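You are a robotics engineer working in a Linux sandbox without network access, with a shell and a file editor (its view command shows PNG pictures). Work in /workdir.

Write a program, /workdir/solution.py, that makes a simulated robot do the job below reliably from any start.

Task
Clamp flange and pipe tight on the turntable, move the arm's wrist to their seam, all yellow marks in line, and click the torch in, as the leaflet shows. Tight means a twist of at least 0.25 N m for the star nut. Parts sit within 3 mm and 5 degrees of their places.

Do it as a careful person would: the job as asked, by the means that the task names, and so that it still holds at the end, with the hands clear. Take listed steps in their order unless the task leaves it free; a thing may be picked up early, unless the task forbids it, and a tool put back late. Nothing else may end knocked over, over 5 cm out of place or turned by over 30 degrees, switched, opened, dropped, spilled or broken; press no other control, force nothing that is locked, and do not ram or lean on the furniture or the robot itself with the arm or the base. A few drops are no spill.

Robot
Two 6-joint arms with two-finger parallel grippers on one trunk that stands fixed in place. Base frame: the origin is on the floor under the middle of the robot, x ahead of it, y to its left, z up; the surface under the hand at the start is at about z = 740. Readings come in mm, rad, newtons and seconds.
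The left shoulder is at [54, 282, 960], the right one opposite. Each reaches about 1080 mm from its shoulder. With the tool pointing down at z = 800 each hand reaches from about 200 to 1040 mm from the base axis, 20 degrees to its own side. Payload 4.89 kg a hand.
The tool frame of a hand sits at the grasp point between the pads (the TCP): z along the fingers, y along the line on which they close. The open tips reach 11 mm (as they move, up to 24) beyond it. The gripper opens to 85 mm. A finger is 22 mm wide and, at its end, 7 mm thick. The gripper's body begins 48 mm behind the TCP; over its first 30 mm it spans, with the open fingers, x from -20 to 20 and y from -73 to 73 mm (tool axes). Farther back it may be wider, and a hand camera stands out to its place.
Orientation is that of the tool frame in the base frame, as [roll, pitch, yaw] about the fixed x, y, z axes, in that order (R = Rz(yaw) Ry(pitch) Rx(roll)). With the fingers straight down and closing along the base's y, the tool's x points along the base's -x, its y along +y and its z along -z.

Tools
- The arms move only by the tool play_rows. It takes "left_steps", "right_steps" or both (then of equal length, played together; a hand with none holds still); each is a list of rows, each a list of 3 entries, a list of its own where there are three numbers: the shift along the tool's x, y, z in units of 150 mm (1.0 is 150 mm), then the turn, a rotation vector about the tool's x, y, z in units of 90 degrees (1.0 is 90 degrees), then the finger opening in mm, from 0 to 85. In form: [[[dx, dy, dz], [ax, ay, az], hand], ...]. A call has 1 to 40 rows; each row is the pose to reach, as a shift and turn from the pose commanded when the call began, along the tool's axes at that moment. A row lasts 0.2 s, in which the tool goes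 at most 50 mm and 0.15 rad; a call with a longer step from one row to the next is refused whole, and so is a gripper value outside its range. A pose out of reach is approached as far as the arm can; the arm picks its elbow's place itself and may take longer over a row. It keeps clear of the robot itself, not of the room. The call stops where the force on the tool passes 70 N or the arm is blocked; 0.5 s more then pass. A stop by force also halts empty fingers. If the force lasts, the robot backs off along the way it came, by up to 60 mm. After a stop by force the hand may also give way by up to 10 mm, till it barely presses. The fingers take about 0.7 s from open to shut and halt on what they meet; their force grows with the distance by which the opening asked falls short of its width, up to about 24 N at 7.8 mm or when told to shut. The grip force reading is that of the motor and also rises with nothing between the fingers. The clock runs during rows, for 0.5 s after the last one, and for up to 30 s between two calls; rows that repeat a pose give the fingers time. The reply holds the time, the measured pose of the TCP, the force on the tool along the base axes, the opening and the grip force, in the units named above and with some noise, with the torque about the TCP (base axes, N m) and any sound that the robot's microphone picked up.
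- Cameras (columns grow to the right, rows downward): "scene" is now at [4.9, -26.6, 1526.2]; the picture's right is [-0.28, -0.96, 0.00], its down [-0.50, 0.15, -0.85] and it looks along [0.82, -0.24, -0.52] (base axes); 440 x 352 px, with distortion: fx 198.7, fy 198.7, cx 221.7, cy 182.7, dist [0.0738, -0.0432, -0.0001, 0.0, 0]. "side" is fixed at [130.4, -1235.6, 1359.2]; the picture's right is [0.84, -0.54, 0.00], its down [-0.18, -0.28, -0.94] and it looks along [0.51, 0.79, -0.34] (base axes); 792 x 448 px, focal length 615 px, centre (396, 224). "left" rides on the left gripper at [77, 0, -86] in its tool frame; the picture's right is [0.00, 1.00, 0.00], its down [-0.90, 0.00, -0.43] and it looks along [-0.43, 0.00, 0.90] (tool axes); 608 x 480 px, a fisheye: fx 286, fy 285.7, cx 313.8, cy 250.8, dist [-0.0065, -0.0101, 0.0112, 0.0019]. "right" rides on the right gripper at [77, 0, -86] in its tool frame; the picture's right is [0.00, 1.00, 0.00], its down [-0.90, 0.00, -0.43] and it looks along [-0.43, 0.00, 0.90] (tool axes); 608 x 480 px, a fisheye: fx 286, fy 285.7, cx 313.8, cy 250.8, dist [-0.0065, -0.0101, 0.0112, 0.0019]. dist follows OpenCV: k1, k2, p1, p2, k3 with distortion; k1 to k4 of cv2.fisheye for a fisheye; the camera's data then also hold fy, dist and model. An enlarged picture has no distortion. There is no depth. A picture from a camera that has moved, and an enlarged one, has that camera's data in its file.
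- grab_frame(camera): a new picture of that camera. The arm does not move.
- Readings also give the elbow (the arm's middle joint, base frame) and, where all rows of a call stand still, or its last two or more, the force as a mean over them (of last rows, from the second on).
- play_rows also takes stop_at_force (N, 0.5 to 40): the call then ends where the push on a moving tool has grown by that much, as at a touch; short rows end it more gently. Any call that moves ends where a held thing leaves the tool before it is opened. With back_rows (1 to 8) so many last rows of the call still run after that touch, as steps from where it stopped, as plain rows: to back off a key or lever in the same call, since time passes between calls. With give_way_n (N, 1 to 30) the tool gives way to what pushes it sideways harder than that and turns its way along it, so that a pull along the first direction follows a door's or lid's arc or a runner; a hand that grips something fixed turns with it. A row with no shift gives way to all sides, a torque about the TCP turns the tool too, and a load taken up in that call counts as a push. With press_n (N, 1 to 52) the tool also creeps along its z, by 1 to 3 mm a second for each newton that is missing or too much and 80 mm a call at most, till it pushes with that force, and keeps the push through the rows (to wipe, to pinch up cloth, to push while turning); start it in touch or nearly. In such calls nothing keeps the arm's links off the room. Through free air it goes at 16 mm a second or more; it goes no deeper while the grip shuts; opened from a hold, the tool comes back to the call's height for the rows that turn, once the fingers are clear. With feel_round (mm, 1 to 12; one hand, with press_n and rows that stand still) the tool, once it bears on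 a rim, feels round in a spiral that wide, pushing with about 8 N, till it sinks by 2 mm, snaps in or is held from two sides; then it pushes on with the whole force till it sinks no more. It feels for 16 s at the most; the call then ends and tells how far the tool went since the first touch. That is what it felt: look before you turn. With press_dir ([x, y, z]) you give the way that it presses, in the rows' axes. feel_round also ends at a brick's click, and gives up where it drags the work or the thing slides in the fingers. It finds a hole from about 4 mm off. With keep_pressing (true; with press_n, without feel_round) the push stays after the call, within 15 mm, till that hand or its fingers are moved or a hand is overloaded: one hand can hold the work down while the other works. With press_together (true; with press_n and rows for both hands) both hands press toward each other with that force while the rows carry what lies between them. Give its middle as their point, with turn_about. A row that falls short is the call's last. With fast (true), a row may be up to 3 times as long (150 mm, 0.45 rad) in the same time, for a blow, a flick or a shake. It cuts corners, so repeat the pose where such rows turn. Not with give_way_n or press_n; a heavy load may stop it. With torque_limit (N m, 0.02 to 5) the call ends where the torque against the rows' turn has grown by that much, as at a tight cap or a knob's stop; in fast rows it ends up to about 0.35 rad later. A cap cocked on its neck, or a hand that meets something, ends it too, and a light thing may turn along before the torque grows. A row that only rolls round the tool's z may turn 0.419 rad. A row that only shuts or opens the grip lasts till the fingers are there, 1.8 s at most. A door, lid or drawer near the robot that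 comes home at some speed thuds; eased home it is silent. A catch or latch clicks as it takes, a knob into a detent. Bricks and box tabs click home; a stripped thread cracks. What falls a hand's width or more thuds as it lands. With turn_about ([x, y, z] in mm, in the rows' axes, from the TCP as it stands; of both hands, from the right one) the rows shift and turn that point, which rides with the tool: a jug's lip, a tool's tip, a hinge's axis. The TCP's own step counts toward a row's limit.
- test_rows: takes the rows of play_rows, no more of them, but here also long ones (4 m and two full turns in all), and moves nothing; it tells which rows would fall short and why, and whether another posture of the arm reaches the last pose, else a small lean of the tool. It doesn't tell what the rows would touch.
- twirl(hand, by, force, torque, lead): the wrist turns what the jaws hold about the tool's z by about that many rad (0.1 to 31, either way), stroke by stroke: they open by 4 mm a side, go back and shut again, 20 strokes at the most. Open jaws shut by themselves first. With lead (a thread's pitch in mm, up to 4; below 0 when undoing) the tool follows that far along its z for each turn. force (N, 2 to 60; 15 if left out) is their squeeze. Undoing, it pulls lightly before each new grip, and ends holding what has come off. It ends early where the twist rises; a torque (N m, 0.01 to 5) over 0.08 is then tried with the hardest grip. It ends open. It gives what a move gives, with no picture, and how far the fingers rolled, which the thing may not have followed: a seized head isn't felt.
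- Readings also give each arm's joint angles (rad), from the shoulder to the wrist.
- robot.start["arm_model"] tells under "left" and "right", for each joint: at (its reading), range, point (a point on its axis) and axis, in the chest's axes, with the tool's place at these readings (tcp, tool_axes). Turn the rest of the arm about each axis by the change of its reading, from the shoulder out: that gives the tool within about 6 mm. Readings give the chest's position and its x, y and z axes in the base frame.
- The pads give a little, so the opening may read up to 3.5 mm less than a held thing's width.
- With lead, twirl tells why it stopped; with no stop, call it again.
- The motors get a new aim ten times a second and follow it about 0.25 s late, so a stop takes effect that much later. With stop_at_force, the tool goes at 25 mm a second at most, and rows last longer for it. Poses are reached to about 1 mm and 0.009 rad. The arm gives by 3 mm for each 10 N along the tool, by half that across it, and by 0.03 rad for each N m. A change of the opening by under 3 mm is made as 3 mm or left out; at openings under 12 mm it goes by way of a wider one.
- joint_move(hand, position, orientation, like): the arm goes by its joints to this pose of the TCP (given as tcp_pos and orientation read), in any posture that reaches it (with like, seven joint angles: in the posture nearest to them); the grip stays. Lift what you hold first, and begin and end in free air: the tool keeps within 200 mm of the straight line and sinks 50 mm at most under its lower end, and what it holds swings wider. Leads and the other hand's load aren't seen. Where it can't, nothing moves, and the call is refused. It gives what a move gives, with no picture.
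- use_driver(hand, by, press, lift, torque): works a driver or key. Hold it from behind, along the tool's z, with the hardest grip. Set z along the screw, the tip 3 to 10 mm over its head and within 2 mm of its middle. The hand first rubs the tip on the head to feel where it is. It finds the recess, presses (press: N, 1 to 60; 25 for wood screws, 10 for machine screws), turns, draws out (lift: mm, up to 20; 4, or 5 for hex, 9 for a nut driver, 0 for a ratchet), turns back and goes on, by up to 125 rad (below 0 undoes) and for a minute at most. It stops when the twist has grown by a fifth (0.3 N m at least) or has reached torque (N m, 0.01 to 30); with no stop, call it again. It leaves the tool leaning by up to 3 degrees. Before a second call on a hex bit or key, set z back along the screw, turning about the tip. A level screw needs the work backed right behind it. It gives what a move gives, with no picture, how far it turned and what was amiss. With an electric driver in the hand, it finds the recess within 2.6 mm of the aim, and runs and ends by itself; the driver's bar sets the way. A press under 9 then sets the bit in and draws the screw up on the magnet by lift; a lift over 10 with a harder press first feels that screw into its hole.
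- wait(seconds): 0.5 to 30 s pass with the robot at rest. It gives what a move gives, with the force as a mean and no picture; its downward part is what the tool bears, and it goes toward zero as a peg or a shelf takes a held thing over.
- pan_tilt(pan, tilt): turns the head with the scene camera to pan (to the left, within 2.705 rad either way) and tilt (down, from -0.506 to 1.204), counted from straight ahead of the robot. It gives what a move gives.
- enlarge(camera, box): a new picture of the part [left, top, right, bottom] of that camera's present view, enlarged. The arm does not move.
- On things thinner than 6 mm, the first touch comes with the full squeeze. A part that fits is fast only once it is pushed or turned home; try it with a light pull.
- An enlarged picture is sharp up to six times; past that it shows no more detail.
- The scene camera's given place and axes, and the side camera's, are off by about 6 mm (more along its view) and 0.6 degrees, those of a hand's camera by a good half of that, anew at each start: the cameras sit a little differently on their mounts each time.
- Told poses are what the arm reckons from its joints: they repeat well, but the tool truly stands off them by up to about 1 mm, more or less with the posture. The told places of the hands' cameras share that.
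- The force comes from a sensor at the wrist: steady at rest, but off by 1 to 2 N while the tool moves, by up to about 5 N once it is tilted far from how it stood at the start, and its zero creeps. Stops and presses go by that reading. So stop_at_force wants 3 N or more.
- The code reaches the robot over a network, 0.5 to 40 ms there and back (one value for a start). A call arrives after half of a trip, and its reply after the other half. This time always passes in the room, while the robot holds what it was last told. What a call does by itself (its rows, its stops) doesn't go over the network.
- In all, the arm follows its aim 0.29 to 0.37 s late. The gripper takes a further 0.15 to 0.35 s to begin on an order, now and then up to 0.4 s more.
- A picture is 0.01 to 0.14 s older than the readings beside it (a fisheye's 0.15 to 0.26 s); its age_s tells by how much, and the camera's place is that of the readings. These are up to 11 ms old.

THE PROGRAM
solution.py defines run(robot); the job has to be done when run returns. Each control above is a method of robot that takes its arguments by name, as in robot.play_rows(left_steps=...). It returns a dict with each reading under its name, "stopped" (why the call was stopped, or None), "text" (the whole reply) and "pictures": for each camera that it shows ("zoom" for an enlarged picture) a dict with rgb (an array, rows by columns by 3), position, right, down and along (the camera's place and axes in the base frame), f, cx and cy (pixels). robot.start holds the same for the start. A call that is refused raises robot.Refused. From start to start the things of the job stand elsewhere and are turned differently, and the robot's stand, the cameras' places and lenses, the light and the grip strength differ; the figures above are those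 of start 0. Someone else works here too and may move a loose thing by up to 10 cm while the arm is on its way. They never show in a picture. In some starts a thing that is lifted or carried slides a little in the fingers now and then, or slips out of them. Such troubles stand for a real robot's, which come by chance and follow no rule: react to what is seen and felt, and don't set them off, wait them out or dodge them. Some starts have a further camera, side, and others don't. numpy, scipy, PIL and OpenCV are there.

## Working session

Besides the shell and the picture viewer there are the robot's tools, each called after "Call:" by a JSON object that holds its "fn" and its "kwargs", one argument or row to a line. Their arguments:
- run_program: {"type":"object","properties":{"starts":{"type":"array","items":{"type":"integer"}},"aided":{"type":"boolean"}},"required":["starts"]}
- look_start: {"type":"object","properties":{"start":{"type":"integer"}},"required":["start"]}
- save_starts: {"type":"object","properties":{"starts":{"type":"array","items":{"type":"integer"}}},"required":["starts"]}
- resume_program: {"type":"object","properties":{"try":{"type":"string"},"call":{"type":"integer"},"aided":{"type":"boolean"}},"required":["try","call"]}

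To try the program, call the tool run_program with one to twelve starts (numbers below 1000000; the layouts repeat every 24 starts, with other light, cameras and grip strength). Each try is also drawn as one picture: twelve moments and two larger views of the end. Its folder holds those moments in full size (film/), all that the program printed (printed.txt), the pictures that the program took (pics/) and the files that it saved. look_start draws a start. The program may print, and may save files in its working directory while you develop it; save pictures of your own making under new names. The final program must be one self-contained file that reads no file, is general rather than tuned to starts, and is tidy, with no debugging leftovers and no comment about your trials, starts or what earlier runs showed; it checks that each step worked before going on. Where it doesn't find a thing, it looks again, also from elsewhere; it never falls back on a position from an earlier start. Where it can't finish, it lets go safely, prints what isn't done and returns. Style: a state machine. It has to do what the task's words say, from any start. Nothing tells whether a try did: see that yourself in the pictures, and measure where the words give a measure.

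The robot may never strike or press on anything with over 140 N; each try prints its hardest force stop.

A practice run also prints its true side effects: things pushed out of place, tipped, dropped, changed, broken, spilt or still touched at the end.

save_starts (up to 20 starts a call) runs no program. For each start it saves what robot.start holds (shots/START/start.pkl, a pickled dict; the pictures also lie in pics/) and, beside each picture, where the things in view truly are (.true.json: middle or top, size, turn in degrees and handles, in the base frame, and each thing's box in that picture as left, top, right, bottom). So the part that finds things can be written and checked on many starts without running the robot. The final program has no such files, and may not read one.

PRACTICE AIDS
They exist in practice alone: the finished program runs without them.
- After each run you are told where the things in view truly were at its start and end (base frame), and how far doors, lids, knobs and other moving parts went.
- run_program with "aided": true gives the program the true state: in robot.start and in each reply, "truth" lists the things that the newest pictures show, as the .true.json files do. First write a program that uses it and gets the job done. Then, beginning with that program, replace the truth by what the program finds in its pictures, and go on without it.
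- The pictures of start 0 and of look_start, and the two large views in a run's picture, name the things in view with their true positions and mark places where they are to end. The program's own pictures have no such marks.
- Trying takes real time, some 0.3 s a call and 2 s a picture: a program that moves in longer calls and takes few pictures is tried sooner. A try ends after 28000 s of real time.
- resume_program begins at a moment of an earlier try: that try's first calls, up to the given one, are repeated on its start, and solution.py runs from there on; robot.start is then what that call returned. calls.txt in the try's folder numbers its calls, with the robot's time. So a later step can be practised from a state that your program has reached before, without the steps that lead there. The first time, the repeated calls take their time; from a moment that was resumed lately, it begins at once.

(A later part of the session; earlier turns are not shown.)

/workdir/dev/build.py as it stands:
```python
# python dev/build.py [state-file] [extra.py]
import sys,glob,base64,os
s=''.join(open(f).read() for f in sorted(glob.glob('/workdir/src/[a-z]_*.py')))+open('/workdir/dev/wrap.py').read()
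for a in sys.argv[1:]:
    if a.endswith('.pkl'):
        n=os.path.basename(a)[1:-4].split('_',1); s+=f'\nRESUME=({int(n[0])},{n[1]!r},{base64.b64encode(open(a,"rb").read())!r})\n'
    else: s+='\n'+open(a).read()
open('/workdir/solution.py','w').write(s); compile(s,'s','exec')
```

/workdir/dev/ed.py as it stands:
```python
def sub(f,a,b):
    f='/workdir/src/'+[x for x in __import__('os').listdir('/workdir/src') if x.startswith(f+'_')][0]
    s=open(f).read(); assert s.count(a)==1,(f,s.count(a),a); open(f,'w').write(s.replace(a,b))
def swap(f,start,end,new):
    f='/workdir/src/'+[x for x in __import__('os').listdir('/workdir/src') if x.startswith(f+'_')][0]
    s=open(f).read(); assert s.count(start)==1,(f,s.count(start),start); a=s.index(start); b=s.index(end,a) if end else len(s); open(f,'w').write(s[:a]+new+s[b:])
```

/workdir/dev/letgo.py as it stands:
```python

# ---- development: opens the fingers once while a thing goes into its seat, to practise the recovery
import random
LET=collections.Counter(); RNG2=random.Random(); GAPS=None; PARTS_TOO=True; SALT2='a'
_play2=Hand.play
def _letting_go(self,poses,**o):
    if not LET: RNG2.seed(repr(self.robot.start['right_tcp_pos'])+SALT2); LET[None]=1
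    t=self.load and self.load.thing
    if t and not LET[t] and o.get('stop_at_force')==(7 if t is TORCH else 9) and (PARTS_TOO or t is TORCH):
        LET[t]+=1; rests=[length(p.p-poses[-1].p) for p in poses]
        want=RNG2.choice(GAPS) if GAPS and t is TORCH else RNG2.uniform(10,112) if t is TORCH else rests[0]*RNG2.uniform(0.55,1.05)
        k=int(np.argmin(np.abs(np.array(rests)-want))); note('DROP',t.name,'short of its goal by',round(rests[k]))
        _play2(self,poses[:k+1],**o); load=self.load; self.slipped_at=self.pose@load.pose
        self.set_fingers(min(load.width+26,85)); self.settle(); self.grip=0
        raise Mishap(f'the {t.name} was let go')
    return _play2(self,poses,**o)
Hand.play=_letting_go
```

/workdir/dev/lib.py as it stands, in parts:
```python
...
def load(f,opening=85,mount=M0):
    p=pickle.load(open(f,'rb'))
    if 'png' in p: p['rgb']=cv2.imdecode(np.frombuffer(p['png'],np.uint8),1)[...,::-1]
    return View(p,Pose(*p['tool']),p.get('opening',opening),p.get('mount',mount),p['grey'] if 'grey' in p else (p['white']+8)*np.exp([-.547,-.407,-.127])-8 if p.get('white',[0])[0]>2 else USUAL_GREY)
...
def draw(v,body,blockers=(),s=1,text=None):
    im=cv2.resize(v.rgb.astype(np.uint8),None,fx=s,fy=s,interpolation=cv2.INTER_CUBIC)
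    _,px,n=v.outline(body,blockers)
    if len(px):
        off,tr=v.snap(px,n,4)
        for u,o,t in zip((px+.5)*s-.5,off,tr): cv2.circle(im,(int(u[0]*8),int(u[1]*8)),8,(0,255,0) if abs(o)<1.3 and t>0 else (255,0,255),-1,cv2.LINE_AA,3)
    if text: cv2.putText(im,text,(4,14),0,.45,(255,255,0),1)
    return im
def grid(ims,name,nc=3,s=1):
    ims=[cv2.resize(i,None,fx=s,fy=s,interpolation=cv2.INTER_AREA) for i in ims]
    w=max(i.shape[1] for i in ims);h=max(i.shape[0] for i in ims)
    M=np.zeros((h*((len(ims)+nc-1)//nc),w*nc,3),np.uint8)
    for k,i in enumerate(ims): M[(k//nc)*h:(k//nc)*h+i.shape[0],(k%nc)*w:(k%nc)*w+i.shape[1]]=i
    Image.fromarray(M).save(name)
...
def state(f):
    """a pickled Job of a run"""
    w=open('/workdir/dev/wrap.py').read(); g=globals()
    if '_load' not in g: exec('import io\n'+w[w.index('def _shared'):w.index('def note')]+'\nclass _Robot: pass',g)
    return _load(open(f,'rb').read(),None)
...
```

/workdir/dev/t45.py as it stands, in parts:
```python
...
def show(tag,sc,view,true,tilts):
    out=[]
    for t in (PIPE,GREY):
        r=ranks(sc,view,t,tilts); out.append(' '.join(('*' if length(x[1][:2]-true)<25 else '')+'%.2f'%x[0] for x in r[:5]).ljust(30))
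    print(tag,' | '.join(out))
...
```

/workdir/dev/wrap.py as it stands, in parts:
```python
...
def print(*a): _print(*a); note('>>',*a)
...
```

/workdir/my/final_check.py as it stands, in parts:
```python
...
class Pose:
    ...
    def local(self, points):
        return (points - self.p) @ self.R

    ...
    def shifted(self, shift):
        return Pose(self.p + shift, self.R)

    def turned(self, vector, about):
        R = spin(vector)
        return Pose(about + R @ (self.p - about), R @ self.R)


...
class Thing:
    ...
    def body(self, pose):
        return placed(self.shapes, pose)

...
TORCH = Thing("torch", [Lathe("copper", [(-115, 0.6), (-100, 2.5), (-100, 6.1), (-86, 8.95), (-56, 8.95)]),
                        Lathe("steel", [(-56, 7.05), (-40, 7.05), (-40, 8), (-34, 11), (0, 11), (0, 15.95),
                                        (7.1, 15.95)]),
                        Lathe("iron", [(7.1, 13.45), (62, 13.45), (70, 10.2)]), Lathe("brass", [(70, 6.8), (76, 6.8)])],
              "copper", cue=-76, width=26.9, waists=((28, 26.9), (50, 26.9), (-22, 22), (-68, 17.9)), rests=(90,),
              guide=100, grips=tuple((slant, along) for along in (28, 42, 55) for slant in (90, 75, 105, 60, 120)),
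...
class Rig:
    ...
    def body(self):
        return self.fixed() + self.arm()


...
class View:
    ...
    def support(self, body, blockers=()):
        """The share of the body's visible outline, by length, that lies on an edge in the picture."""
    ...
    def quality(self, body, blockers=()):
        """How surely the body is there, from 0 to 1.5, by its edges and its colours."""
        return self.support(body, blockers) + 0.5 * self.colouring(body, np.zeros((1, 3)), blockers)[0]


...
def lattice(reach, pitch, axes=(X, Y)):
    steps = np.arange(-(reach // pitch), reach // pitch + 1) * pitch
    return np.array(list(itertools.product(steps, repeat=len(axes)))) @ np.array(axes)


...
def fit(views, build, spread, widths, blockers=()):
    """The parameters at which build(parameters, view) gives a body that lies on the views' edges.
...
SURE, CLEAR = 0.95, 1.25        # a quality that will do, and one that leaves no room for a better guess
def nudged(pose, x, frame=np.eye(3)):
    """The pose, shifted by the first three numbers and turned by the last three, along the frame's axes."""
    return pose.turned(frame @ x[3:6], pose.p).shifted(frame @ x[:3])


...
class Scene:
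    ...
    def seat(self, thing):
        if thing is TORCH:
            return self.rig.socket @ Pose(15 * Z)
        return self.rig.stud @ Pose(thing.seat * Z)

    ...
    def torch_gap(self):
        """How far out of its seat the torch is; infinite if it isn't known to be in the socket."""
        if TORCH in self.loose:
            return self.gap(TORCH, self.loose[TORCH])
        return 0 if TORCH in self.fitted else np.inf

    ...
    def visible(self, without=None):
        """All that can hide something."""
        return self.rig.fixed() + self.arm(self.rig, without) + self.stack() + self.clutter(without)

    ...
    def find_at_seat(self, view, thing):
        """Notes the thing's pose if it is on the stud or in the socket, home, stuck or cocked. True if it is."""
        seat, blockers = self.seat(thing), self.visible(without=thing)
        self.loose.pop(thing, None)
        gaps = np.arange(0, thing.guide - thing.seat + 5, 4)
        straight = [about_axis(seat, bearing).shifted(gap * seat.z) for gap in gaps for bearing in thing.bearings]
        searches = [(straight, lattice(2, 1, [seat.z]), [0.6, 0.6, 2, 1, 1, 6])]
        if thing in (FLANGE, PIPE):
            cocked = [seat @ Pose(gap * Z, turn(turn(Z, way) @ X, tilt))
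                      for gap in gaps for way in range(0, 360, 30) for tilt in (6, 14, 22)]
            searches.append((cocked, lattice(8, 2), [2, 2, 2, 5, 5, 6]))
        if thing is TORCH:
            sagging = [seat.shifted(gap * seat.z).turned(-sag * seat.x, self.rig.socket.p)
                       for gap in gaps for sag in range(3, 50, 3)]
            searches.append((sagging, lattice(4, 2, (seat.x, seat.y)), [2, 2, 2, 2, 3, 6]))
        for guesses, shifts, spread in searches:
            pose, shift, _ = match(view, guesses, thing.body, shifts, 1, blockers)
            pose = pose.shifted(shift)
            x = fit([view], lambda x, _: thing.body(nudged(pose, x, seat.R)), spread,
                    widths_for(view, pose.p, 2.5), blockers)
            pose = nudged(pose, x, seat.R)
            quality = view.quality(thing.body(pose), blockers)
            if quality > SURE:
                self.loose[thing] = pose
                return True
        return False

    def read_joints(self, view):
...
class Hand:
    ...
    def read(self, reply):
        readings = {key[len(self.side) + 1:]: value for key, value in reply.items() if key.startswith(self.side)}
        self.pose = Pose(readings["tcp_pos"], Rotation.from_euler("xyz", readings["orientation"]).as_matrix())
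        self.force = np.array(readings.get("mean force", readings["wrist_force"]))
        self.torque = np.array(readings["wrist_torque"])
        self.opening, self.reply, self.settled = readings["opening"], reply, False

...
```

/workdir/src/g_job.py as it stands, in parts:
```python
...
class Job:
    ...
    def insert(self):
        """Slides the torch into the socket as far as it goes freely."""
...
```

```bash
cd /workdir && cat dev/lib.py dev/show.py dev/t65.py; python dev/show.py 037_start139 245 248; ls runs/037_start139 | grep -E "^s2[3-5]"
```

```text
import sys,glob,pickle,json,os
from PIL import Image
exec(''.join(open(f).read() for f in sorted(glob.glob('/workdir/src/[a-z]_*.py'))))
note=print
np.set_printoptions(precision=2,suppress=True,linewidth=200)
M0=np.array([-1.77,-.41,.45,.12,.048,-.03])
def load(f,opening=85,mount=M0):
    p=pickle.load(open(f,'rb'))
    if 'png' in p: p['rgb']=cv2.imdecode(np.frombuffer(p['png'],np.uint8),1)[...,::-1]
    return View(p,Pose(*p['tool']),p.get('opening',opening),p.get('mount',mount),p['grey'] if 'grey' in p else (p['white']+8)*np.exp([-.547,-.407,-.127])-8 if p.get('white',[0])[0]>2 else USUAL_GREY)
def start_view(s,side):
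    st=pickle.load(open(f'/workdir/shots/{s}/start.pkl','rb'))
    return View(st['pictures'][side],Pose(st[side+'_tcp_pos'],Rotation.from_euler('xyz',st[side+'_orientation']).as_matrix()),85,np.zeros(6),USUAL_GREY)
def truth(s):
    th={}
    for f in glob.glob(f'/workdir/shots/{s}/pics/*.true.json'):
        for t in json.load(open(f))['things']: th[t['name']]=t
    return th
def draw(v,body,blockers=(),s=1,text=None):
    im=cv2.resize(v.rgb.astype(np.uint8),None,fx=s,fy=s,interpolation=cv2.INTER_CUBIC)
    _,px,n=v.outline(body,blockers)
    if len(px):
        off,tr=v.snap(px,n,4)
        for u,o,t in zip((px+.5)*s-.5,off,tr): cv2.circle(im,(int(u[0]*8),int(u[1]*8)),8,(0,255,0) if abs(o)<1.3 and t>0 else (255,0,255),-1,cv2.LINE_AA,3)
    if text: cv2.putText(im,text,(4,14),0,.45,(255,255,0),1)
    return im
def grid(ims,name,nc=3,s=1):
    ims=[cv2.resize(i,None,fx=s,fy=s,interpolation=cv2.INTER_AREA) for i in ims]
    w=max(i.shape[1] for i in ims);h=max(i.shape[0] for i in ims)
    M=np.zeros((h*((len(ims)+nc-1)//nc),w*nc,3),np.uint8)
    for k,i in enumerate(ims): M[(k//nc)*h:(k//nc)*h+i.shape[0],(k%nc)*w:(k%nc)*w+i.shape[1]]=i
    Image.fromarray(M).save(name)
def ortho(v,o,u,w,ur,vr,sc=5,step=10):
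    o,u,w=map(lambda a:np.array(a,float),(o,u,w))
    U,V=np.meshgrid(np.arange(ur[0],ur[1],1/sc),np.arange(vr[1],vr[0],-1/sc)); P=o+U[...,None]*u+V[...,None]*w
    uv=v.pixels(P.reshape(-1,3)).reshape(*U.shape,2).astype(np.float32)
    im=cv2.remap(v.rgb.astype(np.uint8),uv[...,0],uv[...,1],cv2.INTER_CUBIC); ov=im.copy()
    A=np.arange(np.ceil(ur[0]/step)*step,ur[1],step); B=np.arange(np.ceil(vr[0]/step)*step,vr[1],step)
    for a in A: x=int(round((a-ur[0])*sc)); cv2.line(ov,(x,0),(x,im.shape[0]),(255,0,255),1)
    for a in B: y=int(round((vr[1]-a)*sc)); cv2.line(ov,(0,y),(im.shape[1],y),(255,0,255),1)
    im=cv2.addWeighted(im,.7,ov,.3,0)
    for a in A: cv2.putText(im,'%d'%a,(int(round((a-ur[0])*sc))+1,10),0,.33,(0,255,255),1)
    for a in B: cv2.putText(im,'%d'%a,(0,int(round((vr[1]-a)*sc))-2),0,.33,(0,255,255),1)
    return im
def shape_fit(views,model,P,free,widths=(10,6,4,3,3),verbose=True):
    """slow generic fit where shapes may change: model(P,view)->body"""
    from scipy.optimize import least_squares
    P=dict(P)
    for w in widths:
        obs=[]
        for v in views:
            b=model(P,v); _,px,n=v.outline(b); off,tr=v.snap(px,n,w); obs.append((px+off[:,None]*n,n,tr,px))
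        x0=np.array([P[k] for k in free],float); J=[];g=[];T=[]
        for v,(q,n,tr,px) in zip(views,obs):
            cols=[]
            for k in free:
                Q=dict(P); Q[k]+=.01; b=model(Q,v)
                pts=np.vstack([pose.at(s.edges(pose.local(v.camera.p))[0]) for s,pose in b]); u=v.pixels(pts)
                from scipy.spatial import cKDTree
                d,i=cKDTree(u).query(px); cols.append(np.where(d<.3,((u[i]-px)*n).sum(1)/.01,0))
            J.append(np.array(cols).T); g.append(((q-px)*n).sum(1)); T.append(tr)
        J,g,T=np.vstack(J),np.concatenate(g),np.concatenate(T); ch=np.zeros(len(free))
        for s in np.geomspace(w,max(w/6,.5),6):
            W=J.T*(T**2/(1+((g-J@ch)/s)**2)); ch=np.linalg.solve(W@J+np.eye(len(free))*.5,W@g)
        P.update(zip(free,x0+ch))
    if verbose: print({k:round(float(P[k]),2) for k in free},[round(v.support(model(P,v)),2) for v in views])
    return P
NAMES={'copper mandrel':MANDREL,'steel flange':FLANGE,'pipe stub':PIPE,'brass clamp washer':WASHER,'star nut':NUT,'teaching torch':TORCH}
def true_pose(t):
    if t['name']=='teaching torch':
        R=turn(Z,t['yaw']+90)@turn(Y,90); return Pose(np.array(t['centre'])+R[:,2]*19.5,R)
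    return Pose(on_bench(t['centre']),turn(Z,t['yaw']))
def true_rig(th): return Rig(Pose(on_bench(th['upper arm']['pivot'])),[90,45,0])
def state(f):
    """a pickled Job of a run"""
    w=open('/workdir/dev/wrap.py').read(); g=globals()
    if '_load' not in g: exec('import io\n'+w[w.index('def _shared'):w.index('def note')]+'\nclass _Robot: pass',g)
    return _load(open(f,'rb').read(),None)
def views_in(run,statename,what):
    """(job, view numbers) for each such state of a run"""
    import re; out=[]; cur=None
    for l in open(f'runs/{run}/log.txt'):
        if l.startswith('=='):
            cur=None
            if l.split()[1]==statename and what in l: cur=[]; out.append((f'runs/{run}/s{int(l.split()[-1]):03d}_{statename}.pkl',cur))
        elif 'view ' in l and cur is not None: cur.append(int(l.split()[1]))
    return out
# show.py run n n n ... : the views side by side
exec(open('/workdir/dev/lib.py').read())
run=sys.argv[1]; ims=[]
for n in sys.argv[2:]:
    v=load(f'runs/{run}/v{int(n):03d}.pkl'); im=np.ascontiguousarray(v.rgb.astype(np.uint8)); cv2.putText(im,n,(5,20),0,.7,(255,255,0),2); ims.append(im)
grid(ims,'my/show.png',min(3,len(ims)))
exec(open('/workdir/dev/lib.py').read())
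import time
job=state('runs/033_start121/s221_next_step.pkl'); S=job.scene; print(S.rig.angles); ims=[]
for n in (217,218,221):
    v=load(f'runs/033_start121/v{n}.pkl'); t=time.time(); print(S.find_at_seat(v,TORCH),S.torch_gap(),time.time()-t)
    ims.append(draw(v,TORCH.body(S.loose[TORCH]),S.visible(TORCH)))
grid(ims,'my/show.png',3)
g,pl=job.planner.transfer(TORCH); print(g.pose.p,g.pose.z,pl.p,pl.z)
s235_recover.pkl
s237_check_seat.pkl
s245_approach.pkl
s245_next_step.pkl
s248_find.pkl
s248_next_step.pkl
```

View /workdir/my/show.png

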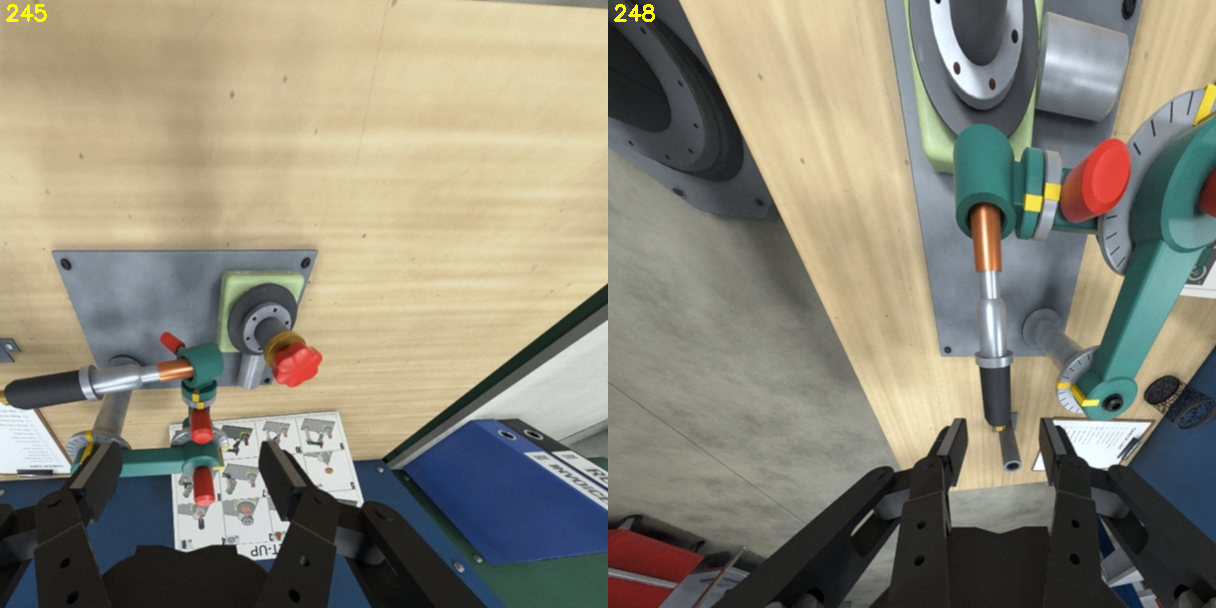

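```bash
cd /workdir && cat > dev/t66.py <<'E'
exec(open('/workdir/dev/lib.py').read())
job=state('runs/037_start139/s245_approach.pkl'); S=job.scene; print(S.rig.angles); ims=[]; P=S.loose[TORCH]
SURE=.5
vs=[load(f'runs/037_start139/v{n}.pkl') for n in (245,248)]
for v in vs: ims.append(draw(v,TORCH.body(P),S.visible(TORCH)))
v=vs[1]; seat=S.seat(TORCH); b=S.visible(TORCH)
x=fit([v],lambda x,_: TORCH.body(nudged(P,x,seat.R)),[3,3,3,3,3,3],(12,8,6,4,3,2.5),b); Q=nudged(P,x,seat.R); print(x,v.quality(TORCH.body(Q),b),v.support(TORCH.body(Q),b))
ims.append(draw(v,TORCH.body(Q),b))
x=fit(vs,lambda x,_: TORCH.body(nudged(P,x,seat.R)),[3,3,3,3,3,3],(12,8,6,4,3,2.5),b); Q=nudged(P,x,seat.R); print(x,[w.quality(TORCH.body(Q),b) for w in vs],seat.local(Q.p),Q.z)
grid(ims,'my/show.png',3)
E
python dev/t66.py
```

```text
[-0. 90. 60.]
[-0.57  1.59 -1.47 -3.34 -1.93  0.55] 1.3152676 0.8262565497528512
[-0.63  0.87 -1.12 -3.65 -2.06  0.59] [np.float32(1.2354355), np.float32(1.3453548)] [-5.82 32.98 73.32] [ 0.07 -0.99  0.13]
```

View /workdir/my/show.png

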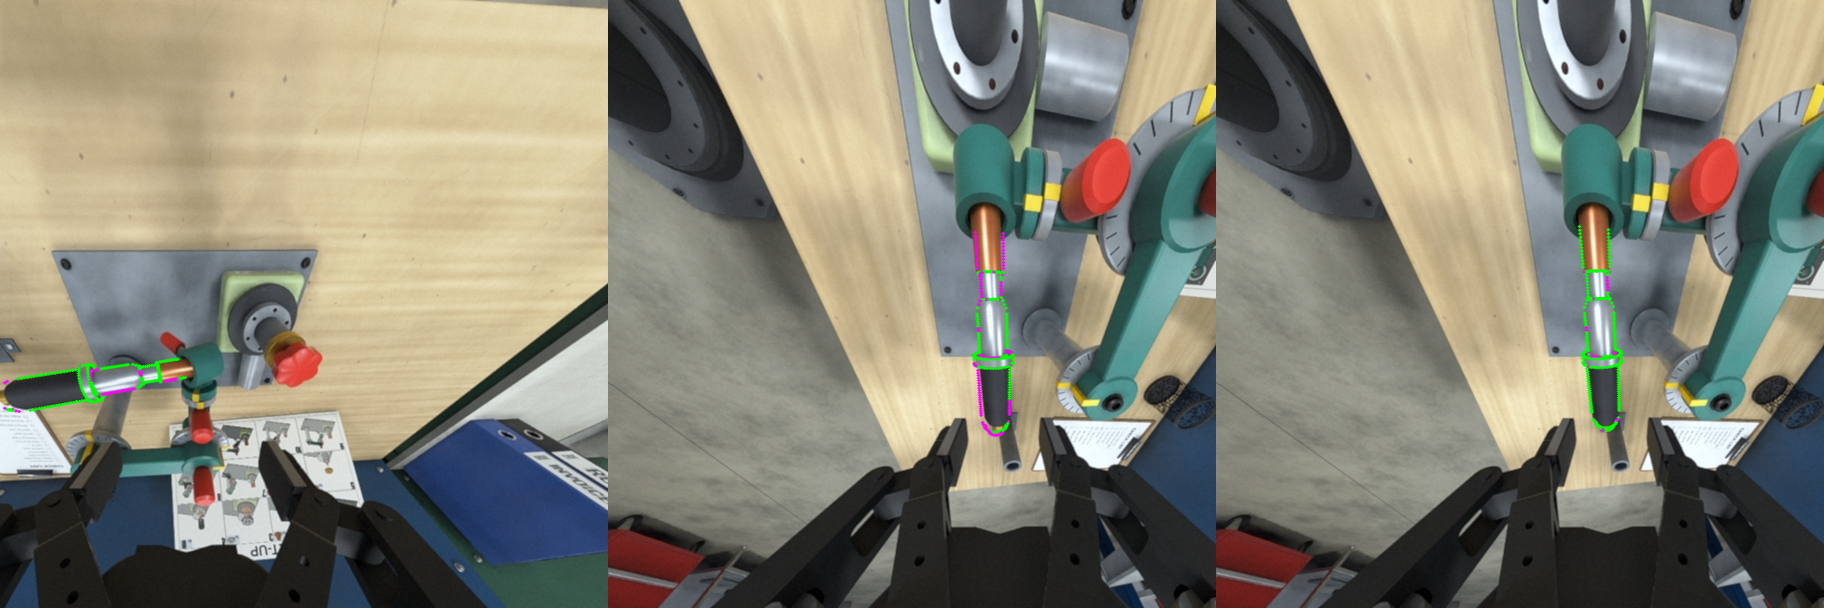

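```bash
cd /workdir && python - <<'E'
import sys; sys.path.insert(0,'dev')
from ed import *
sub('d','''            sagging = [seat.shifted(gap * seat.z).turned(-sag * seat.x, self.rig.socket.p)
                       for gap in gaps for sag in range(3, 50, 3)]
            searches.append((sagging, lattice(4, 2, (seat.x, seat.y)), [2, 2, 2, 2, 3, 6]))
        for guesses''','''            sagging = [seat.shifted(gap * seat.z).turned(sway * seat.y - sag * seat.x, self.rig.socket.p)
                       for gap in gaps for sag in range(3, 12 + gap // 2, 3) for sway in range(-6, 7, 3)]
            searches.append((sagging, lattice(4, 2, (seat.x, seat.y)), [2, 2, 2, 3, 3, 6]))
        to_beat = SURE
        for guesses''')
sub('d','''            if quality > SURE:
                self.loose[thing] = pose
                return True
        return False
''','''            if quality > to_beat:
                self.loose[thing], to_beat = pose, quality + 0.1
            if quality > CLEAR:
                break
        return thing in self.loose
''')
sub('d','gaps = np.arange(0, thing.guide - thing.seat + 5, 4)','gaps = range(0, int(thing.guide - thing.seat) + 5, 4)')
E
cat > dev/t67.py <<'E'
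exec(open('/workdir/dev/lib.py').read())
import time
for run in sorted(glob.glob('runs/037_*')):
    run=run[5:]
    L=open(f'runs/{run}/log.txt').read().split('\n'); on=False; n=0
    for i,l in enumerate(L):
        if l.startswith('DROP torch'): on=True
        if on and l.startswith('=='): st=f'runs/{run}/s{int(l.split()[-1]):03d}_{l.split()[1]}.pkl'
        if on and l.startswith('at seat torch') and not L[i-1].startswith('at seat') and n<2:
            n+=1; v=[int(k.split()[1]) for k in L[:i] if 'view ' in k][-1]
            nxt=next(k for k in L[i:] if k.startswith('==')); job=state(f'runs/{run}/s{int(nxt.split()[-1]):03d}_{nxt.split()[1]}.pkl')
            t=time.time(); print(run,v); r=job.scene.find_at_seat(load(f'runs/{run}/v{v:03d}.pkl'),TORCH); print('   ->',r,round(job.scene.torch_gap(),1),round(time.time()-t,1))
E
python dev/t67.py
```

```text
037_start132 253
at seat torch 1.29 [0.63 0.79 2.1 ] [-0.002, -0.712, 0.703]
   -> True 2.1 0.4
037_start132 268
at seat torch 1.29 [0.12 0.59 1.33] [-0.001, -0.712, 0.702]
   -> True 1.3 0.4
037_start133 277
at seat torch 1.3 [0.17 0.61 1.58] [-0.003, -0.71, 0.704]
   -> True 1.6 0.4
037_start133 291
at seat torch 1.32 [-0.35  0.31  0.87] [-0.003, -0.711, 0.703]
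   -> True 0.9 0.4
037_start134 241
at seat torch 0.48 [-0.04 -0.1  54.24] [-0.005, -0.708, 0.706]
at seat torch 1.19 [-1.08 12.36 37.69] [0.01, -0.832, 0.555]
   -> True 37.7 11.0
037_start134 244
at seat torch 0.79 [-0.83  0.09 23.59] [0.007, -0.709, 0.705]
at seat torch 1.36 [-0.35 11.95 38.14] [0.0, -0.833, 0.553]
   -> True 38.1 11.1
037_start135 257
at seat torch 0.39 [-0.46 -0.46 49.59] [-0.008, -0.714, 0.7]
at seat torch 0.55 [ 4.41 77.86 43.79] [-0.01, -0.992, -0.124]
   -> False inf 11.8
037_start135 278
at seat torch 1.25 [-0.13  0.12  2.07] [-0.01, -0.709, 0.705]
at seat torch 1.27 [-3.3   2.75  1.71] [0.017, -0.724, 0.689]
   -> True 2.1 12.1
037_start136 222
at seat torch 0.73 [-0.04 -0.25 33.95] [-0.016, -0.727, 0.686]
at seat torch 1.25 [-0.76  5.57 34.11] [0.008, -0.779, 0.627]
   -> True 34.1 11.9
037_start136 225
at seat torch 1.11 [ 0.04  0.15 26.71] [0.006, -0.698, 0.716]
at seat torch 1.36 [ 0.05  7.29 34.17] [0.006, -0.787, 0.617]
   -> True 34.2 11.3
037_start137 222
at seat torch 0.56 [ 0.12  0.48 26.47] [-0.006, -0.709, 0.705]
at seat torch 1.27 [-0.87  6.53 34.26] [0.008, -0.795, 0.606]
   -> True 34.3 11.7
037_start137 225
at seat torch 1.03 [-0.63  0.32 27.34] [0.011, -0.716, 0.698]
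at seat torch 1.41 [-0.82  7.93 34.72] [0.013, -0.801, 0.599]
   -> True 34.7 11.1
037_start138 257
at seat torch 0.46 [-0.46 -0.43 54.27] [0.001, -0.709, 0.705]
at seat torch 1.26 [ 0.32  7.29 35.17] [-0.008, -0.801, 0.598]
   -> True 35.2 11.4
037_start138 260
at seat torch 0.87 [-0.31  0.06 37.33] [0.005, -0.715, 0.699]
at seat torch 1.41 [ 0.53  8.35 35.48] [-0.009, -0.803, 0.596]
   -> True 35.5 10.8
037_start139 245
at seat torch 0.61 [-0.34 -0.18 79.41] [-0.01, -0.868, 0.497]
at seat torch 1.28 [-6.71 34.22 73.45] [0.072, -0.989, 0.126]
   -> True 73.4 11.5
037_start139 248
at seat torch 0.75 [-0.07  0.08 80.64] [-0.004, -0.863, 0.505]
at seat torch 1.34 [-5.74 33.52 72.99] [0.067, -0.989, 0.13]
   -> True 73.0 10.9
037_start140 276
at seat torch 0.67 [-0.21 -0.15 57.03] [-0.001, -0.753, 0.658]
at seat torch 1.33 [-1.24 13.66 51.54] [0.011, -0.862, 0.507]
   -> True 51.5 12.1
037_start140 279
at seat torch 0.91 [ 0.27  0.17 53.98] [-0.006, -0.754, 0.656]
at seat torch 1.38 [-0.35 13.87 51.29] [0.009, -0.868, 0.497]
   -> True 51.3 11.4
037_start141 230
at seat torch 0.59 [-0.18 -0.07 65.26] [-0.007, -0.865, 0.501]
at seat torch 1.25 [-1.98 18.01 60.8 ] [0.026, -0.958, 0.286]
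   -> True 60.8 12.1
037_start141 233
at seat torch 0.85 [ 0.75  0.09 63.3 ] [-0.012, -0.869, 0.495]
at seat torch 1.41 [-0.85 17.55 60.61] [0.012, -0.957, 0.291]
   -> True 60.6 11.1
037_start143 224
at seat torch 1.33 [0.32 0.88 1.06] [-0.003, -0.709, 0.706]
   -> True 1.1 0.3
037_start143 238
at seat torch 1.32 [-0.13  0.68  0.76] [-0.004, -0.712, 0.703]
   -> True 0.8 0.4
```

```bash
cd /workdir && for r in $(ls runs | cut -d_ -f1 | sort -u); do n=$(ls -d runs/${r}_* | wc -l); [ $n -ge 4 ] || continue; h=$(grep -l "DROP" runs/${r}_*/log.txt 2>/dev/null | wc -l); s=$(cat runs/${r}_*/log.txt 2>/dev/null| grep -c "slipped out"); f=$(grep -l "Not done" runs/${r}_*/printed.txt | sed -E 's/.*start([0-9]+).*/\1/' | tr '\n' ' '); echo "$r n=$n harness=$h slips=$s notdone: $f"; done; grep -h -B1 "slipped out" runs/03[1-47]_*/log.txt | grep -v "^--" | sed -E 's/ z \[.*op/ op/; s/stopped in row ([0-9]+).*/row \1/' | paste - - | cut -c1-150
```

```text
013 n=12 harness=0 slips=0 notdone: 
014 n=4 harness=0 slips=1 notdone: 0 2 4 8 
016 n=4 harness=0 slips=3 notdone: 
017 n=12 harness=0 slips=5 notdone: 15 
018 n=12 harness=0 slips=4 notdone: 17 
019 n=8 harness=8 slips=33 notdone: 0 2 3 5 6 
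020 n=12 harness=0 slips=5 notdone: 
021 n=10 harness=10 slips=43 notdone: 10 11 2 3 5 8 9 
022 n=8 harness=8 slips=46 notdone: 12 13 15 17 18 
023 n=8 harness=8 slips=41 notdone: 13 17 22 
026 n=12 harness=0 slips=6 notdone: 96 
031 n=12 harness=0 slips=7 notdone: 
032 n=12 harness=0 slips=3 notdone: 
033 n=12 harness=0 slips=5 notdone: 121 
037 n=12 harness=11 slips=5 notdone: 139 142 
 59   84.5 r [807.1  22.9 169.3] opped in row 7 (right hand): the held thing left the tool; the commanded pose is now the measured one	>> Trouble: the
106  159.8 r [939.3  65.4  87.5] opped in row 4 (right hand): the held thing left the tool; the commanded pose is now the measured one	>> Trouble: the
136  209.8 r [779.   66.3  89.4] opped in row 4 (right hand): the held thing left the tool; the commanded pose is now the measured one	>> Trouble: the
 75  117.0 l [960.8  18.9  84.9] opped in row 4 (left hand): the held thing left the tool; the commanded pose is now the measured one	>> Trouble: the 
238  588.1 r [ 742.2 -526.8   85.8] opped in row 4 (right hand): the held thing left the tool; the commanded pose is now the measured one	>> Trouble: 
107  169.2 r [ 767.3 -130.1  182.7] opped in row 8 (right hand): the held thing left the tool; the commanded pose is now the measured one	>> Trouble: 
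209  523.6 r [ 926.6 -455.1   89.5] opped in row 4 (right hand): the held thing left the tool; the commanded pose is now the measured one	>> Trouble: 
214  529.0 r [ 833.1 -435.3  199.6] opped in row 13 (right hand): the held thing left the tool; the commanded pose is now the measured one	>> Trouble:
 74  116.3 r [893.2  32.9  85.1] opped in row 4 (right hand): the held thing left the tool; the commanded pose is now the measured one	>> Trouble: the
221  568.0 r [ 795.9 -420.2  217.5] opped in row 8 (right hand): the held thing left the tool; the commanded pose is now the measured one	>> Trouble: 
212  523.2 r [ 808.3 -310.4  261.1] opped in row 12 (right hand): the held thing left the tool; the commanded pose is now the measured one	>> Trouble:
186  479.1 r [ 991.7 -398.7   87.4] opped in row 4 (right hand): the held thing left the tool; the commanded pose is now the measured one	>> Trouble: 
 58   80.0 r [827.6 103.8  97.6] opped in row 4 (right hand): the held thing left the tool; the commanded pose is now the measured one	>> Trouble: the
 75  111.9 r [759.3 -90.5 173.2] opped in row 5 (right hand): the held thing left the tool; the commanded pose is now the measured one	>> Trouble: the
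139  232.3 r [906.8 126.   87.1] opped in row 4 (right hand): the held thing left the tool; the commanded pose is now the measured one	>> Trouble: the
 58   74.7 r [841.5  53.7  98.8] opped in row 4 (right hand): the held thing left the tool; the commanded pose is now the measured one	>> Trouble: the
 95  125.0 r [763.7 -14.6 151. ] opped in row 5 (right hand): the held thing left the tool; the commanded pose is now the measured one	>> Trouble: the
225  550.4 r [ 763.2 -661.7  158.7] opped in row 6 (right hand): the held thing left the tool; the commanded pose is now the measured one	>> Trouble: 
 59   78.8 r [745.9  80.6 170.9] opped in row 5 (right hand): the held thing left the tool; the commanded pose is now the measured one	>> Trouble: the
130  185.8 r [810.  -53.9 214.8] opped in row 10 (right hand): the held thing left the tool; the commanded pose is now the measured one	>> Trouble: th
226  570.5 r [ 784.  -431.5   94.5] opped in row 1 (right hand): the held thing left the tool; the commanded pose is now the measured one	>> Trouble: 
 59   79.6 r [ 791.6 -119.3  229.8] opped in row 10 (right hand): the held thing left the tool; the commanded pose is now the measured one	>> Trouble:
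```

```bash
cd /workdir && printf 'GAPS=[115,110,105,100,95,90,80,65,30]; PARTS_TOO=False\n' > dev/opt.py && python dev/build.py dev/letgo.py dev/opt.py; rm -rf bak/src_038; cp -r src bak/src_038
```

```text
(no output)
```

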